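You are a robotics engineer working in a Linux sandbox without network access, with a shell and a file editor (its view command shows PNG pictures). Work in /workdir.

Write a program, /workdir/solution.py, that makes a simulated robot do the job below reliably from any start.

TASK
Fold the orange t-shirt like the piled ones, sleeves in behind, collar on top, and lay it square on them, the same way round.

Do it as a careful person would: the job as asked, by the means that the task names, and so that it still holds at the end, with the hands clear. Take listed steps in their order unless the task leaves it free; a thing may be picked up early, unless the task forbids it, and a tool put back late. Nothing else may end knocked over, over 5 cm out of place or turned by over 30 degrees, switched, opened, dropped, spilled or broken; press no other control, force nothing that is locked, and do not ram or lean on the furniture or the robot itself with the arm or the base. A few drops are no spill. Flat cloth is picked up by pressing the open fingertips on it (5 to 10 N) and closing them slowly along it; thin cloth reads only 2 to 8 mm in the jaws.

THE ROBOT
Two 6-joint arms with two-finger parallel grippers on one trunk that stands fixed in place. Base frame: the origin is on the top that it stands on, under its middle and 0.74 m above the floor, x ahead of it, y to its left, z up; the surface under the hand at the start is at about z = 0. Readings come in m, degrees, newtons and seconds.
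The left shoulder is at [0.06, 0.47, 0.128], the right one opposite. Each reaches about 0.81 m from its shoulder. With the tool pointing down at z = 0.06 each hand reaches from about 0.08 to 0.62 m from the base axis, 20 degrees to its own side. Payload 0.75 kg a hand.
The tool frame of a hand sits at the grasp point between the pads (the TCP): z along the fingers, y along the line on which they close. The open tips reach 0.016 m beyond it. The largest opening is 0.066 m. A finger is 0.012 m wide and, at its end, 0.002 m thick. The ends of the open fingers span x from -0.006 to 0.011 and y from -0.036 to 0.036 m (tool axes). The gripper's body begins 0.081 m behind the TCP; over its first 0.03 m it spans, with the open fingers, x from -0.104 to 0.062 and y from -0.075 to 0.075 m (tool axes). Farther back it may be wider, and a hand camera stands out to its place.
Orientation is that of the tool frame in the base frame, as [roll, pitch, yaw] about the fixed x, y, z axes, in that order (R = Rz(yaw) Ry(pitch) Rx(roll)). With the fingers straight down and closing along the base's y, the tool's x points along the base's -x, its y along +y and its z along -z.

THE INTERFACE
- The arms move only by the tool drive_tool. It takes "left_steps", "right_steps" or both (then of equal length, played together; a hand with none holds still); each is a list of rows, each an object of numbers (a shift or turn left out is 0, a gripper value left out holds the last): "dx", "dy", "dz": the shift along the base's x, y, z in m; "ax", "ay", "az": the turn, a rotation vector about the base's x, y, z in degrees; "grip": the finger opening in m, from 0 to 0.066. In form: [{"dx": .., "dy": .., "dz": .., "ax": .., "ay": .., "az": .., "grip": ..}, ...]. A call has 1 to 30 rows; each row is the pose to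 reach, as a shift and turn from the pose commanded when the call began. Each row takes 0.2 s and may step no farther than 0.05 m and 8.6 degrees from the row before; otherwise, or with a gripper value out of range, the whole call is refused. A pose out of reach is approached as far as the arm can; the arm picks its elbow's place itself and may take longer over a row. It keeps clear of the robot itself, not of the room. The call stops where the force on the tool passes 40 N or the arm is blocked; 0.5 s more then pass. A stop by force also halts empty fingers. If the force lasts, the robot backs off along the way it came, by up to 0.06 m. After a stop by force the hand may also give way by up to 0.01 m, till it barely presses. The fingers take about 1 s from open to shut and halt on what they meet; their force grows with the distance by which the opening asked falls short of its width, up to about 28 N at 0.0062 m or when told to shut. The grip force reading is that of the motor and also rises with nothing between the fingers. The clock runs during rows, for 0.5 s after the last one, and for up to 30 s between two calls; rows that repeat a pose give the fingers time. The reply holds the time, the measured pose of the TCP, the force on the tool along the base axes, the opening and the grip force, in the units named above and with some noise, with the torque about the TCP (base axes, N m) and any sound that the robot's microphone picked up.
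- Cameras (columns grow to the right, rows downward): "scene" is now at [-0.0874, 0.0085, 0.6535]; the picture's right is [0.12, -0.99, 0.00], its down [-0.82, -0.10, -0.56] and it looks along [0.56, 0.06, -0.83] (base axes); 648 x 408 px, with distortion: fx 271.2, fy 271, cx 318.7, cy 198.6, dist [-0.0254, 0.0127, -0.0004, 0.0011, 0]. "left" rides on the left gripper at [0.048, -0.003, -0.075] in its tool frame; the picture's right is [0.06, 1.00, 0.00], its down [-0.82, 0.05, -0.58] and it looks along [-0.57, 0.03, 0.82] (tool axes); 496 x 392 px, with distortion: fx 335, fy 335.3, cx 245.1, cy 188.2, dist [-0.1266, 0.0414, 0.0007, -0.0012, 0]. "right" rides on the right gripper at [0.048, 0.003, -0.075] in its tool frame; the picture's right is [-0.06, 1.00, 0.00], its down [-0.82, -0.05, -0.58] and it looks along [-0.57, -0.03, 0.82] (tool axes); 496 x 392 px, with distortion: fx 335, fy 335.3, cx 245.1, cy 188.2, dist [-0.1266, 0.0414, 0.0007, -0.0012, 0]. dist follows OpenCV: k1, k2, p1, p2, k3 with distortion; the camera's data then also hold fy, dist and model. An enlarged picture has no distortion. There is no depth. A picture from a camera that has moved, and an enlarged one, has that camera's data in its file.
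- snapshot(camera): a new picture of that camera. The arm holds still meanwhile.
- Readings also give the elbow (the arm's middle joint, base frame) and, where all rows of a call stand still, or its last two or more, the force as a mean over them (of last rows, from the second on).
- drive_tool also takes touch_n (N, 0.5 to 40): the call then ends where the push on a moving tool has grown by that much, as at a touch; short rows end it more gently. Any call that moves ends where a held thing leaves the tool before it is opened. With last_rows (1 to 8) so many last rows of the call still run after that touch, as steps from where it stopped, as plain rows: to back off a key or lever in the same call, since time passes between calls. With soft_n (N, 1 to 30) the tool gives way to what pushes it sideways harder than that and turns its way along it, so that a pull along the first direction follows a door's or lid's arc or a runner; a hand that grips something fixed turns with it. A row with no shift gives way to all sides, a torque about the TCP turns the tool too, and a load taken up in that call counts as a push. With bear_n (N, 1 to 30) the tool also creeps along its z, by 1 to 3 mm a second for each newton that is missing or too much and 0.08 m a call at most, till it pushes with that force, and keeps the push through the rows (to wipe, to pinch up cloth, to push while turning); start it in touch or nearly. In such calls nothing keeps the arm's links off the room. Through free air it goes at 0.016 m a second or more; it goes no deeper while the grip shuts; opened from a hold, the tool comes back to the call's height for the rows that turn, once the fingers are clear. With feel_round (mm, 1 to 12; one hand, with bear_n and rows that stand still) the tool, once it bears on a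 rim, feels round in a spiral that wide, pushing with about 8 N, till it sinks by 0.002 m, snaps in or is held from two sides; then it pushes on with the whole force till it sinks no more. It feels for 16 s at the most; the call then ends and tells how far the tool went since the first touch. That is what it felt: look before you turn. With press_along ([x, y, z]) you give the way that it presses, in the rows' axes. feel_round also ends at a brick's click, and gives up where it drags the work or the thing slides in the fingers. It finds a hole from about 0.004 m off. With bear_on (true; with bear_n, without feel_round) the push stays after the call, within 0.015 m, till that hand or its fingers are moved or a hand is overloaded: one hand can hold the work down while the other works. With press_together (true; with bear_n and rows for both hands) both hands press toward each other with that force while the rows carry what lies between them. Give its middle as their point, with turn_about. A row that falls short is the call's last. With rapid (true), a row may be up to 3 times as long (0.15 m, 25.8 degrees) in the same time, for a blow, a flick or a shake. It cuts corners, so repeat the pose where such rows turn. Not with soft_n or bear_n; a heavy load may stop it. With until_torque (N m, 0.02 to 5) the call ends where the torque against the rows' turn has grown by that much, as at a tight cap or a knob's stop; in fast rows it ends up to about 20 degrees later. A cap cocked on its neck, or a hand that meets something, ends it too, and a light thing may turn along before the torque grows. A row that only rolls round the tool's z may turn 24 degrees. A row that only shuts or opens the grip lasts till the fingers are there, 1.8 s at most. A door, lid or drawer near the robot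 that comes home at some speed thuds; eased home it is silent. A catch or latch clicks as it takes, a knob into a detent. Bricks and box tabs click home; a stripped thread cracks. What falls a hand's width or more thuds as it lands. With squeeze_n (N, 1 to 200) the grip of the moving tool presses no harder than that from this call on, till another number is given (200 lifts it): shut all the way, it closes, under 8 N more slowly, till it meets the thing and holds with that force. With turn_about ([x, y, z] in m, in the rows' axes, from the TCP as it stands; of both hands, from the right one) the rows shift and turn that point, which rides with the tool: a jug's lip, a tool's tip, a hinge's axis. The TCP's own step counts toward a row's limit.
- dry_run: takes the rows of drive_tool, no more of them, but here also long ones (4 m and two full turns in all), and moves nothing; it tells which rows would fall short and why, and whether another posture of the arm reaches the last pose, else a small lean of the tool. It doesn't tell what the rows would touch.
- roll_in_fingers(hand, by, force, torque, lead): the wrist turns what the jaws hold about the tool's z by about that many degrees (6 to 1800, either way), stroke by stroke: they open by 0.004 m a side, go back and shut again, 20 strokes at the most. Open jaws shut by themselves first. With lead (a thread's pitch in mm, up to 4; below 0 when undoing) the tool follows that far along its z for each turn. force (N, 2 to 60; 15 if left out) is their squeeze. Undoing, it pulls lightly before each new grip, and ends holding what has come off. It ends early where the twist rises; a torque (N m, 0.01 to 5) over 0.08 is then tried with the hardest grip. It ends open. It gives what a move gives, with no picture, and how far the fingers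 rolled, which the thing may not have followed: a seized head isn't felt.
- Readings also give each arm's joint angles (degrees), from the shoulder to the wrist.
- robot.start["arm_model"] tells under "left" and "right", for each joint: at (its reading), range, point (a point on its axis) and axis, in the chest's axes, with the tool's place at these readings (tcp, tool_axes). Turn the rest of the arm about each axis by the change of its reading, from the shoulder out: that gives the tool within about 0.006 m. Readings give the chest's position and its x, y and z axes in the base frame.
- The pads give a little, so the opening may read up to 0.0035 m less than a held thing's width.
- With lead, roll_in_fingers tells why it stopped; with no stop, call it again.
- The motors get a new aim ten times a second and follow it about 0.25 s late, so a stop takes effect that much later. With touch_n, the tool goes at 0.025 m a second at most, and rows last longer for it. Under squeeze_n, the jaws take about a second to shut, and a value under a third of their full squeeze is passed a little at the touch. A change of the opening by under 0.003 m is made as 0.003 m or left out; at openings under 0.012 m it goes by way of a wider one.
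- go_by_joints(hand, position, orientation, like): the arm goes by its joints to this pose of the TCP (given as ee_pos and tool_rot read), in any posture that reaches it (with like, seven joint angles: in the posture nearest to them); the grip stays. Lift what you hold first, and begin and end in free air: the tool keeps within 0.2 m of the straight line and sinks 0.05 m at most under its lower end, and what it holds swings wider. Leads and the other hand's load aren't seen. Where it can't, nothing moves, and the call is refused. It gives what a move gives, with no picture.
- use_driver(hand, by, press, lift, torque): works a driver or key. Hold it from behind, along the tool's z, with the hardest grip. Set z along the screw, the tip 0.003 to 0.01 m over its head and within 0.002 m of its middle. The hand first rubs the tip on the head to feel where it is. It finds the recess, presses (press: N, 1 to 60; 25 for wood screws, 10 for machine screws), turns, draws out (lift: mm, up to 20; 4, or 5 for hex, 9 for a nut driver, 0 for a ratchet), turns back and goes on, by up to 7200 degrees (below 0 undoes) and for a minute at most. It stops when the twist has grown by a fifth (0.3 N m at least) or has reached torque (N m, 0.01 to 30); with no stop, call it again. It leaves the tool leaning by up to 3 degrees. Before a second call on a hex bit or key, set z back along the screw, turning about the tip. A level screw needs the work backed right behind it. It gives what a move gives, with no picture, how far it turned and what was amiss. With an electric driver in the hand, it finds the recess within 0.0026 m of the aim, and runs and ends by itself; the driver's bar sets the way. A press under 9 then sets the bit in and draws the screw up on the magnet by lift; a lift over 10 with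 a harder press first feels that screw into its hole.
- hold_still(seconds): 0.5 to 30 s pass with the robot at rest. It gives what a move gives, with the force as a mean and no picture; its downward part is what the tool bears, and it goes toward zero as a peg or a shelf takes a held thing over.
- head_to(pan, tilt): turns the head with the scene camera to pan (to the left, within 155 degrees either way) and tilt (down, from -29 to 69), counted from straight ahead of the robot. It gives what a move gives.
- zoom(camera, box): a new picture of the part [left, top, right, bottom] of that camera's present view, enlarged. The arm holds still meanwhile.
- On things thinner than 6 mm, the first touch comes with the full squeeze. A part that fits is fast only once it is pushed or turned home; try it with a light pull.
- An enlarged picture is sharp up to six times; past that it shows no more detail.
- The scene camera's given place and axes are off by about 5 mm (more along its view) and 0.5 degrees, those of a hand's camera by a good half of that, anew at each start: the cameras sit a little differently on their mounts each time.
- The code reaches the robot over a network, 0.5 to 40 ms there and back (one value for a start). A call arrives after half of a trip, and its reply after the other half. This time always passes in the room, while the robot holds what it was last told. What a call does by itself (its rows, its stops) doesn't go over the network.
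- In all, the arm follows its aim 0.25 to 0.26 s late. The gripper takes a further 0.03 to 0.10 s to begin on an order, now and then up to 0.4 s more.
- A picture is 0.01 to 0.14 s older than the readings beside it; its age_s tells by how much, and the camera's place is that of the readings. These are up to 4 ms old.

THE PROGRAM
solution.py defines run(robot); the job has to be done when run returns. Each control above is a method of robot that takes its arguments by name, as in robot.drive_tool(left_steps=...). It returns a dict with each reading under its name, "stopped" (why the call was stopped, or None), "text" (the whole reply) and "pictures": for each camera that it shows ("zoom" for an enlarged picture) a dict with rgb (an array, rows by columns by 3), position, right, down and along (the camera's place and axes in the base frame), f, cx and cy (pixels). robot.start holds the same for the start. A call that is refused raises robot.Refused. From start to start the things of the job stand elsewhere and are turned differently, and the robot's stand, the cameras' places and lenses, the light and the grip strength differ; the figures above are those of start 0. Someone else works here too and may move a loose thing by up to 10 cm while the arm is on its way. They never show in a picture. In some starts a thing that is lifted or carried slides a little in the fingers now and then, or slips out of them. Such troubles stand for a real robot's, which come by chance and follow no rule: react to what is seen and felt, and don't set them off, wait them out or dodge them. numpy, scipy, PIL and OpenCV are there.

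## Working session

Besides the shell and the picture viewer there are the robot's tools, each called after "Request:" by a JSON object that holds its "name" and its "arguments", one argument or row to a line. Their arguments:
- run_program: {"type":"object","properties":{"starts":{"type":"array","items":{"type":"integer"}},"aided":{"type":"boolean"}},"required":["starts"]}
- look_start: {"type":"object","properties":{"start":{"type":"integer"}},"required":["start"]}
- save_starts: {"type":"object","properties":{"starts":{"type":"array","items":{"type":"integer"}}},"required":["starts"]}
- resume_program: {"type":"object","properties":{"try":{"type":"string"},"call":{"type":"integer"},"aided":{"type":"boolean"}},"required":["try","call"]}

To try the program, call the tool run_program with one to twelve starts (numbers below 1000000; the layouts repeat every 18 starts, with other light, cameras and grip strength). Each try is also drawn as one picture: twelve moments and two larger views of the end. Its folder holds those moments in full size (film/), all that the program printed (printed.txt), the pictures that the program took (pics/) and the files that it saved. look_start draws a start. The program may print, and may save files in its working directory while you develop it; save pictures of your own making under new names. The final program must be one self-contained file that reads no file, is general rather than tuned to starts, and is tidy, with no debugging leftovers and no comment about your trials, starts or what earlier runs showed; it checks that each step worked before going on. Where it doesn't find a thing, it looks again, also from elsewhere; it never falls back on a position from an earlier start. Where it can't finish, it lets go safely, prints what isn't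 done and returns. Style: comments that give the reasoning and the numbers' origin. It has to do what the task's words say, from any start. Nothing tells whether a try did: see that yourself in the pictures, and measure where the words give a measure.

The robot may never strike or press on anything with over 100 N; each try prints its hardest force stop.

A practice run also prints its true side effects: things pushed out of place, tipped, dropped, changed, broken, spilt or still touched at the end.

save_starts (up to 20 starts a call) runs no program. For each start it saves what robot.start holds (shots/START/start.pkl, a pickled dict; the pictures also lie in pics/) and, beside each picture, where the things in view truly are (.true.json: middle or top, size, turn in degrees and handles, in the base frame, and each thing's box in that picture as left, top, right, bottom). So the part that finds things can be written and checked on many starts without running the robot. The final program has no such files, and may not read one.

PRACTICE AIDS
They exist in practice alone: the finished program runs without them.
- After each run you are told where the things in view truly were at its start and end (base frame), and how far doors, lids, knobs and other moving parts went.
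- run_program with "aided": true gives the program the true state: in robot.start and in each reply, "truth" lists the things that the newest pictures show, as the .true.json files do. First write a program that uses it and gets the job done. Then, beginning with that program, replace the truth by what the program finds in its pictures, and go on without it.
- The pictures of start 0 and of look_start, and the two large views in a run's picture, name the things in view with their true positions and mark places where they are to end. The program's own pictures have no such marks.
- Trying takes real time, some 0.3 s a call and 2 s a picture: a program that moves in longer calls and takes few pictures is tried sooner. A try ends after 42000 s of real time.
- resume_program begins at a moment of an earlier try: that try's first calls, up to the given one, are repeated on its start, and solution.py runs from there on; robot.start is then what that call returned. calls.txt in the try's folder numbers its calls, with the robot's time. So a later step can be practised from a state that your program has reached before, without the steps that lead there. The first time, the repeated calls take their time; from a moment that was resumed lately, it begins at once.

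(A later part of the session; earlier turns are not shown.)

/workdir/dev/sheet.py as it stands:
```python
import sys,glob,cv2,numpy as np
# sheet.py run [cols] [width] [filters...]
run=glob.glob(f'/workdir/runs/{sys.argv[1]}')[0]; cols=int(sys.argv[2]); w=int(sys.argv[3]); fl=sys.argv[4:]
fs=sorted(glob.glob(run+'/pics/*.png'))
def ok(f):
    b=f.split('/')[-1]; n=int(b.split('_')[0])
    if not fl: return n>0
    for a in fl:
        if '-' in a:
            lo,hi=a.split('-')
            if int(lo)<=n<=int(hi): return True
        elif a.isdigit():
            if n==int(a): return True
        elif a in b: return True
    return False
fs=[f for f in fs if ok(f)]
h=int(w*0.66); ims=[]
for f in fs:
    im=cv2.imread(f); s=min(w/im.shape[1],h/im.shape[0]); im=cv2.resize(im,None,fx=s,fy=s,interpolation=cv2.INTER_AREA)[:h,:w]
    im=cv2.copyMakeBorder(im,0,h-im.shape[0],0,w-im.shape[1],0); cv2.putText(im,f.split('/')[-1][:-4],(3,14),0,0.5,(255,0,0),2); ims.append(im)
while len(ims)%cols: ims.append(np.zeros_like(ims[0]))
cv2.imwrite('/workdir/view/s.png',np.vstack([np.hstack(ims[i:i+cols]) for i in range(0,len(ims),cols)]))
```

View /workdir/view/s.png

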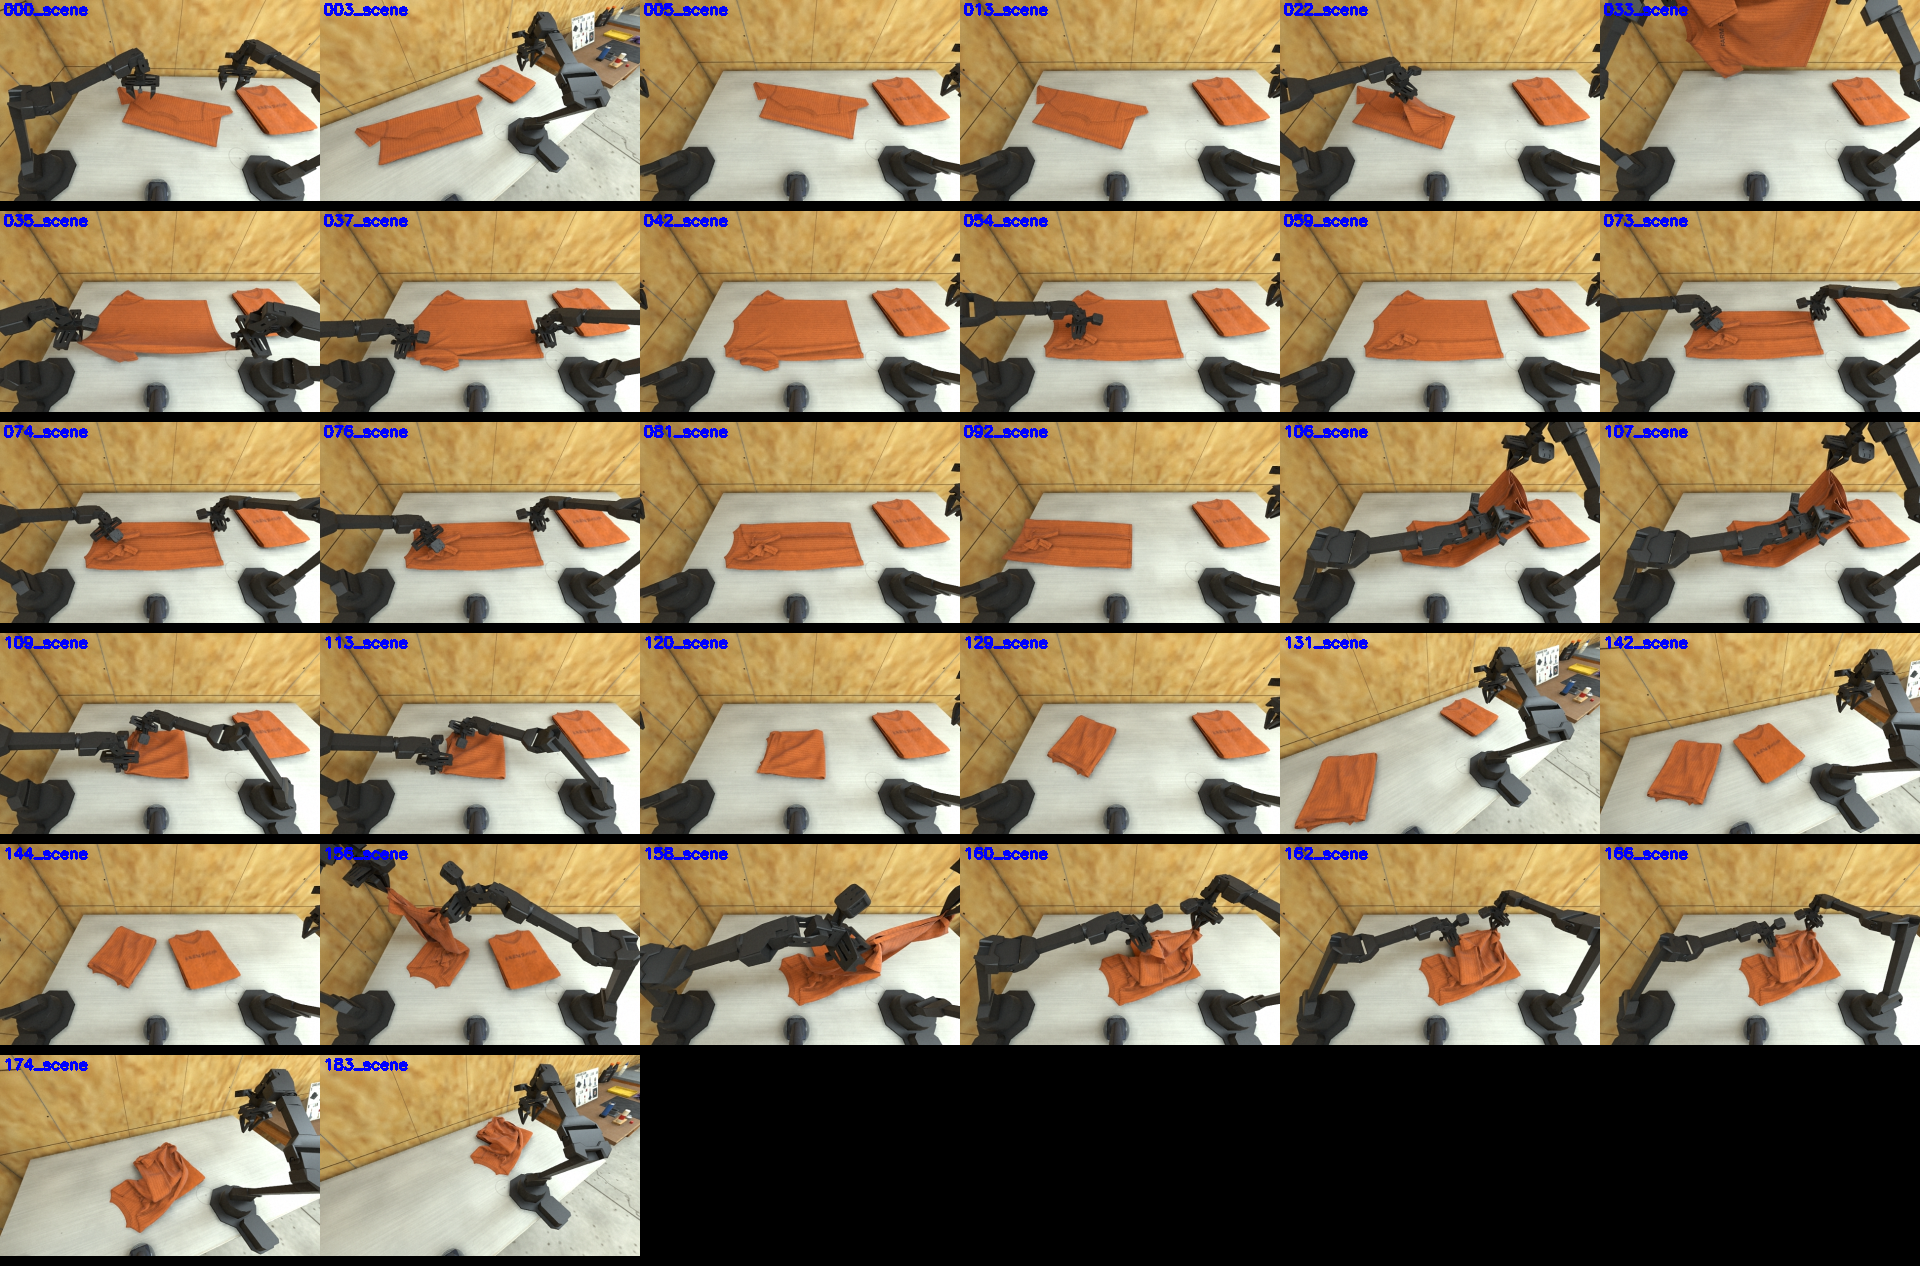

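```bash
cd /workdir; for r in runs/010_*; do echo == $r; grep -A14 'flap {' $r/log.txt | grep -vE 'scene|release|park' | cut -c1-200; done; grep -h HOVER runs/011_start1/log.txt | head -40
```

```text
== runs/010_start0
== runs/010_start1
  flap {'left': array([ 0.16458518, -0.07952472]), 'right': array([ 0.11595695, -0.61327049])} {'left': np.float64(-126.32350796512463), 'right': 0.0}
 63 second_side.carry      t=83.9 (2936s) L [310 256  50] Fz -1.0 w 2.3/27 | R [ 346 -291   45] Fz -0.1 w 2.2/27 
  widths [-0.12 -0.15 -0.18 -0.21 -0.24 -0.27 -0.3  -0.33 -0.36 -0.39 -0.42 -0.45
 -0.48 -0.51 -0.54 -0.57 -0.6 ] [0.283 0.281 0.281 0.281 0.281 0.281 0.279 0.279 0.278 0.278 0.278 0.274
 0.273 0.273 0.269 0.267 0.263]
  top would be -0.024957004549868336
  more {'left': 0.0, 'right': -0.02}
 66 second_side.carry      t=85.0 (2965s) L [269 249  34] Fz -1.2 w 2.2/27 | R [ 346 -290   39] Fz 1.3 w 2.2/27 
== runs/010_start10
  flap {'left': array([ 0.16374871, -0.09160743]), 'right': array([ 0.09050415, -0.63160485])} {'left': np.float64(-126.20924071690177), 'right': 0.0}
 62 second_side.carry      t=87.6 (2930s) L [309 257  50] Fz -0.6 w 1.9/26 | R [ 373 -291   39] Fz -0.3 w 2.2/26 
  widths [-0.12 -0.15 -0.18 -0.21 -0.24 -0.27 -0.3  -0.33 -0.36 -0.39 -0.42 -0.45
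 -0.48 -0.51 -0.54 -0.57 -0.6 ] [0.295 0.291 0.287 0.283 0.283 0.281 0.285 0.287 0.285 0.285 0.285 0.287
 0.289 0.289 0.289 0.292 0.291]
  top would be -0.046316899248482944
  more {'left': 0.0, 'right': 0.0003665638666332828}
 65 second_side.carry      t=88.8 (2961s) L [275 255  36] Fz 0.0 w 1.9/26 | R [ 357 -287   34] Fz -0.7 w 2.2/26 
== runs/010_start11
== runs/010_start17
== runs/010_start2
  flap {'left': array([ 0.16631304, -0.07219611]), 'right': array([ 0.12339793, -0.62162289])} {'left': np.float64(-125.89334483427041), 'right': 0.0}
 78 second_side.carry      t=106.7 (3731s) L [302 264  52] Fz -1.5 w 2.1/33 | R [ 325 -300   44] Fz 0.2 w 1.9/33 
  widths [-0.12 -0.15 -0.18 -0.21 -0.24 -0.27 -0.3  -0.33 -0.36 -0.39 -0.42 -0.45
 -0.48 -0.51 -0.54] [0.263 0.265 0.261 0.265 0.265 0.266 0.267 0.269 0.269 0.267 0.265 0.265
 0.261 0.259 0.257]
  top would be -0.07025948539632164
  more {'left': 0.0, 'right': -0.02}
 81 second_side.carry      t=107.7 (3756s) L [266 257  35] Fz -1.0 w 2.1/33 | R [ 326 -297   38] Fz 1.8 w 1.9/33 
== runs/010_start3
  flap {'left': array([ 0.15858153, -0.11216234]), 'right': array([ 0.10062094, -0.63945511])} {'left': np.float64(-89.71062574076336), 'right': 0.0}
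 60 second_side.carry      t=85.3 (2987s) L [307 234  50] Fz -1.1 w 1.8/33 | R [ 365 -307   42] Fz 0.1 w 2.1/33 
  widths [-0.12 -0.15 -0.18 -0.21 -0.24 -0.27 -0.3  -0.33 -0.36 -0.39 -0.42 -0.45
 -0.48 -0.51 -0.54 -0.57 -0.6 ] [0.295 0.295 0.295 0.293 0.295 0.297 0.297 0.297 0.297 0.297 0.295 0.291
 0.289 0.283 0.281 0.281 0.277]
  top would be 0.0042408516931987175
  more {'left': 0.0, 'right': -0.018549500406215}
 63 second_side.carry      t=86.2 (3013s) L [272 222  34] Fz -0.5 w 1.8/34 | R [ 369 -304   40] Fz 1.2 w 2.1/33 
== runs/010_start4
== runs/010_start6
== runs/010_start7
== runs/010_start8
  flap {'left': array([ 0.16012352, -0.08427931]), 'right': array([ 0.11520766, -0.62494631])} {'left': np.float64(-115.99452514868557), 'right': 0.0}
 63 second_side.carry      t=85.3 (2939s) L [307 252  52] Fz -0.7 w 2.2/33 | R [ 344 -302   43] Fz -0.9 w 2.0/33 
  widths [-0.12 -0.15 -0.18 -0.21 -0.24 -0.27 -0.3  -0.33 -0.36 -0.39 -0.42 -0.45
 -0.48 -0.51 -0.54] [0.267 0.269 0.271 0.267 0.269 0.269 0.267 0.267 0.267 0.265 0.265 0.263
 0.261 0.261 0.263]
  top would be -0.05476403512724814
  more {'left': 0.0, 'right': -0.02}
 66 second_side.carry      t=86.4 (2968s) L [269 244  35] Fz -1.5 w 2.2/33 | R [ 346 -298   37] Fz 1.0 w 2.0/33 
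== runs/010_start9
  flap {'left': array([ 0.14801299, -0.10358777]), 'right': array([ 0.091203  , -0.62491029])} {'left': np.float64(-128.25765550664994), 'right': 0.0}
 63 second_side.carry      t=90.6 (3272s) L [323 254  48] Fz -1.2 w 2.4/26 | R [ 376 -279   40] Fz -0.6 w 2.0/26 
  widths [-0.12 -0.15 -0.18 -0.21 -0.24 -0.27 -0.3  -0.33 -0.36 -0.39 -0.42 -0.45
 -0.48 -0.51 -0.54 -0.57 -0.6 ] [0.271 0.269 0.269 0.267 0.267 0.267 0.269 0.271 0.271 0.273 0.273 0.271
 0.273 0.273 0.273 0.273 0.273]
  top would be -0.06402390471208781
  more {'left': 0.0, 'right': -0.02}
 66 second_side.carry      t=91.5 (3307s) L [287 244  35] Fz -1.1 w 2.3/26 | R [ 381 -276   38] Fz 0.5 w 2.0/26 
    rig.log('HOVER',n,k,h,d,[None if x is None else round(x*1000,1) for x in e],'lean',round(np.degrees(np.arccos(-rot[h].apply(UP)[2]))))
    rig.log('HOVER',n,k,h,d,[None if x is None else round(x*1000,1) for x in e],'lean',round(np.degrees(np.arccos(-rot[h].apply(UP)[2]))))
HOVER 1 2 left 0.19 [8.0, 8.0, 8.0] lean 0
HOVER 1 2 right 0.19 [-11.0, -11.0, -10.0] lean 0
HOVER 1 2 left 0.14 [7.0, 7.0, 7.0] lean 0
HOVER 1 2 right 0.14 [-11.0, -11.0, -11.0] lean 0
HOVER 1 2 left 0.09 [6.0, 6.0, 6.0] lean 0
HOVER 1 2 right 0.09 [-11.0, -11.0, -10.0] lean 0
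HOVER 1 2 left 0.045 [6.0, 5.0, 5.0] lean 0
HOVER 1 2 right 0.045 [-11.0, -11.0, -10.0] lean 0
HOVER 1 2 left 0.09 [6.0, 6.0, 6.0] lean 0
HOVER 1 2 right 0.09 [-11.0, -10.0, -10.0] lean 0
HOVER 1 2 left 0.14 [8.0, 7.0, 7.0] lean 0
HOVER 1 2 right 0.14 [-11.0, -11.0, -10.0] lean 0
```

```bash
cd /workdir; python dev/sheet.py 010_start3 3 640 33 35 37 42 59 81 120 129 142
```

```text
(no output)
```

View /workdir/view/s.png

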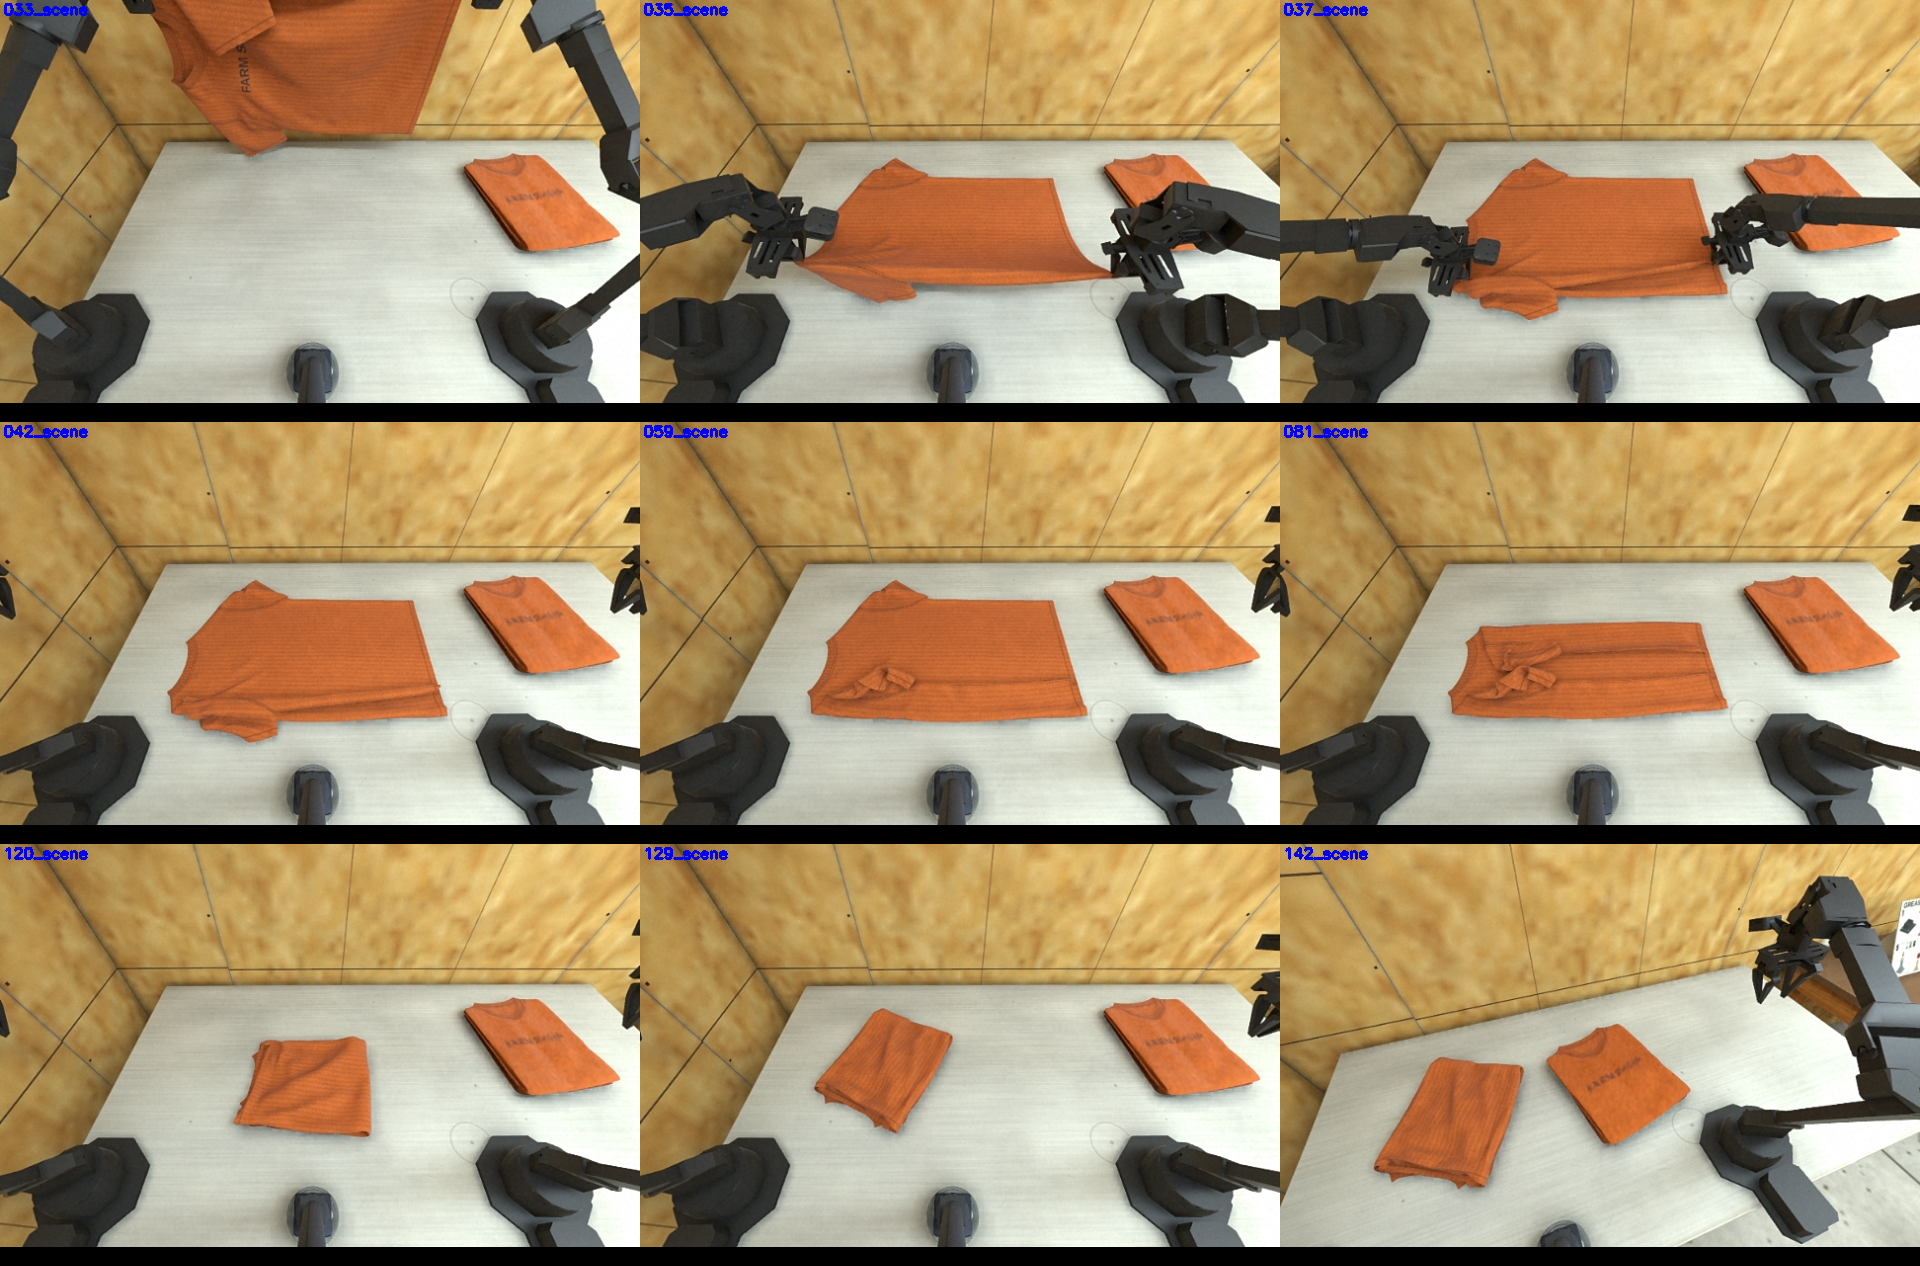

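```bash
cd /workdir; for r in runs/010_start{1,10,2,3,8,9}; do echo == $r; grep -E '^Shape|flap' $r/log.txt | cut -c1-170; done; sed -n '/first_side.grasp/,/sleeve/p' runs/010_start1/log.txt | head -5
```

```text
== runs/010_start1
Shape Frame([0.366 0.017], 0.8) length 0.691 widths 0.426 0.400 collar->low 0.169 ->high 0.257 notch 0.019 area 0.294
Shape Frame([0.372 0.013], -1.2) length 0.690 widths 0.394 0.414 collar->low 0.134 ->high 0.260 notch 0.019 area 0.286
  flap {'left': array([ 0.16458518, -0.07952472]), 'right': array([ 0.11595695, -0.61327049])} {'left': np.float64(-126.32350796512463), 'right': 0.0}
Shape Frame([0.302 0.012], -0.4) length 0.692 widths 0.274 0.272 collar->low 0.138 ->high 0.136 notch 0.018 area 0.186
Shape Frame([0.325 0.261], -3.7) length 0.686 widths 0.273 0.273 collar->low 0.138 ->high 0.135 notch 0.016 area 0.184
== runs/010_start10
Shape Frame([0.36  0.041], 1.2) length 0.686 widths 0.433 0.376 collar->low 0.180 ->high 0.253 notch 0.020 area 0.276
Shape Frame([0.366 0.036], -1.6) length 0.685 widths 0.386 0.387 collar->low 0.129 ->high 0.257 notch 0.020 area 0.268
  flap {'left': array([ 0.16374871, -0.09160743]), 'right': array([ 0.09050415, -0.63160485])} {'left': np.float64(-126.20924071690177), 'right': 0.0}
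Shape Frame([0.314 0.033], 0.7) length 0.686 widths 0.275 0.291 collar->low 0.132 ->high 0.143 notch 0.017 area 0.193
Shape Frame([0.326 0.256], -3.8) length 0.688 widths 0.281 0.287 collar->low 0.130 ->high 0.151 notch 0.018 area 0.193
== runs/010_start2
Shape Frame([0.357 0.025], -0.6) length 0.682 widths 0.429 0.386 collar->low 0.167 ->high 0.262 notch 0.018 area 0.286
Shape Frame([0.363 0.022], -2.8) length 0.680 widths 0.398 0.402 collar->low 0.137 ->high 0.261 notch 0.019 area 0.279
  flap {'left': array([ 0.16631304, -0.07219611]), 'right': array([ 0.12339793, -0.62162289])} {'left': np.float64(-125.89334483427041), 'right': 0.0}
Shape Frame([0.288 0.019], -0.4) length 0.683 widths 0.252 0.266 collar->low 0.136 ->high 0.116 notch 0.017 area 0.173
Shape Frame([0.323 0.256], -3.8) length 0.686 widths 0.256 0.266 collar->low 0.142 ->high 0.114 notch 0.017 area 0.175
== runs/010_start3
Shape Frame([0.354 0.026], 1.2) length 0.693 widths 0.427 0.383 collar->low 0.172 ->high 0.256 notch 0.019 area 0.284
Shape Frame([0.36  0.022], -0.4) length 0.694 widths 0.399 0.390 collar->low 0.145 ->high 0.253 notch 0.019 area 0.276
  flap {'left': array([ 0.15858153, -0.11216234]), 'right': array([ 0.10062094, -0.63945511])} {'left': np.float64(-89.71062574076336), 'right': 0.0}
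Shape Frame([0.306 0.018], 1.9) length 0.696 widths 0.285 0.287 collar->low 0.145 ->high 0.139 notch 0.019 area 0.196
Shape Frame([0.323 0.247], -3.5) length 0.659 widths 0.279 0.282 collar->low 0.111 ->high 0.168 notch 0.012 area 0.185
Shape Frame([0.322 0.011], -1.9) length 0.337 widths 0.274 0.308 collar->low 0.134 ->high 0.140 notch 0.013 area 0.096
Shape Frame([0.391 0.195], 68.0) length 0.349 widths 0.284 0.294 collar->low 0.148 ->high 0.136 notch 0.015 area 0.099
Shape Frame([0.391 0.195], 68.0) length 0.349 widths 0.283 0.294 collar->low 0.147 ->high 0.136 notch 0.015 area 0.099
== runs/010_start8
Shape Frame([0.354 0.024], -0.3) length 0.683 widths 0.398 0.380 collar->low 0.146 ->high 0.252 notch 0.020 area 0.276
Shape Frame([0.359 0.021], -1.5) length 0.681 widths 0.376 0.387 collar->low 0.124 ->high 0.252 notch 0.020 area 0.269
  flap {'left': array([ 0.16012352, -0.08427931]), 'right': array([ 0.11520766, -0.62494631])} {'left': np.float64(-115.99452514868557), 'right': 0.0}
Shape Frame([0.293 0.018], -0.1) length 0.686 widths 0.268 0.260 collar->low 0.131 ->high 0.137 notch 0.020 area 0.177
Shape Frame([0.323 0.255], -4.0) length 0.685 widths 0.263 0.262 collar->low 0.128 ->high 0.135 notch 0.019 area 0.177
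== runs/010_start9
Shape Frame([0.358 0.047], 0.9) length 0.685 widths 0.399 0.360 collar->low 0.148 ->high 0.251 notch 0.019 area 0.269
Shape Frame([0.365 0.043], -1.2) length 0.685 widths 0.366 0.370 collar->low 0.116 ->high 0.250 notch 0.019 area 0.261
  flap {'left': array([ 0.14801299, -0.10358777]), 'right': array([ 0.091203  , -0.62491029])} {'left': np.float64(-128.25765550664994), 'right': 0.0}
Shape Frame([0.309 0.035], 1.6) length 0.688 widths 0.262 0.275 collar->low 0.120 ->high 0.143 notch 0.019 area 0.181
Shape Frame([0.324 0.244], -3.2) length 0.688 widths 0.262 0.273 collar->low 0.116 ->high 0.146 notch 0.019 area 0.179
Shape Frame([ 0.327 -0.016], -0.6) length 0.338 widths 0.271 0.278 collar->low 0.123 ->high 0.147 notch 0.014 area 0.090
Shape Frame([0.391 0.185], 65.7) length 0.350 widths 0.278 0.260 collar->low 0.127 ->high 0.151 notch 0.017 area 0.091
Shape Frame([0.391 0.185], 65.6) length 0.350 widths 0.278 0.262 collar->low 0.127 ->high 0.150 notch 0.017 area 0.091
 21 first_side.grasp       t=32.0 (1441s) R [301 -80  56] Fz 1.1 w 43.6/0 
 22   [right]
  aim right -0.015000000000000048 None
 23 first_side.grasp       t=32.9 (1474s) R [322 -77  42] Fz 0.5 w 43.6/0 
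 24 first_side.grasp       t=33.8 (1505s) R [327 -70  25] Fz 1.3 w 43.6/0 
```

```bash
cd /workdir; python dev/after.py 010 all 5 0.0012 0.0 0.45 -0.05 0.42 0; python - <<'E'
import cv2; print(cv2.imread('/workdir/view/t.png').shape)
E
```

```text
(752, 1960, 3)
```

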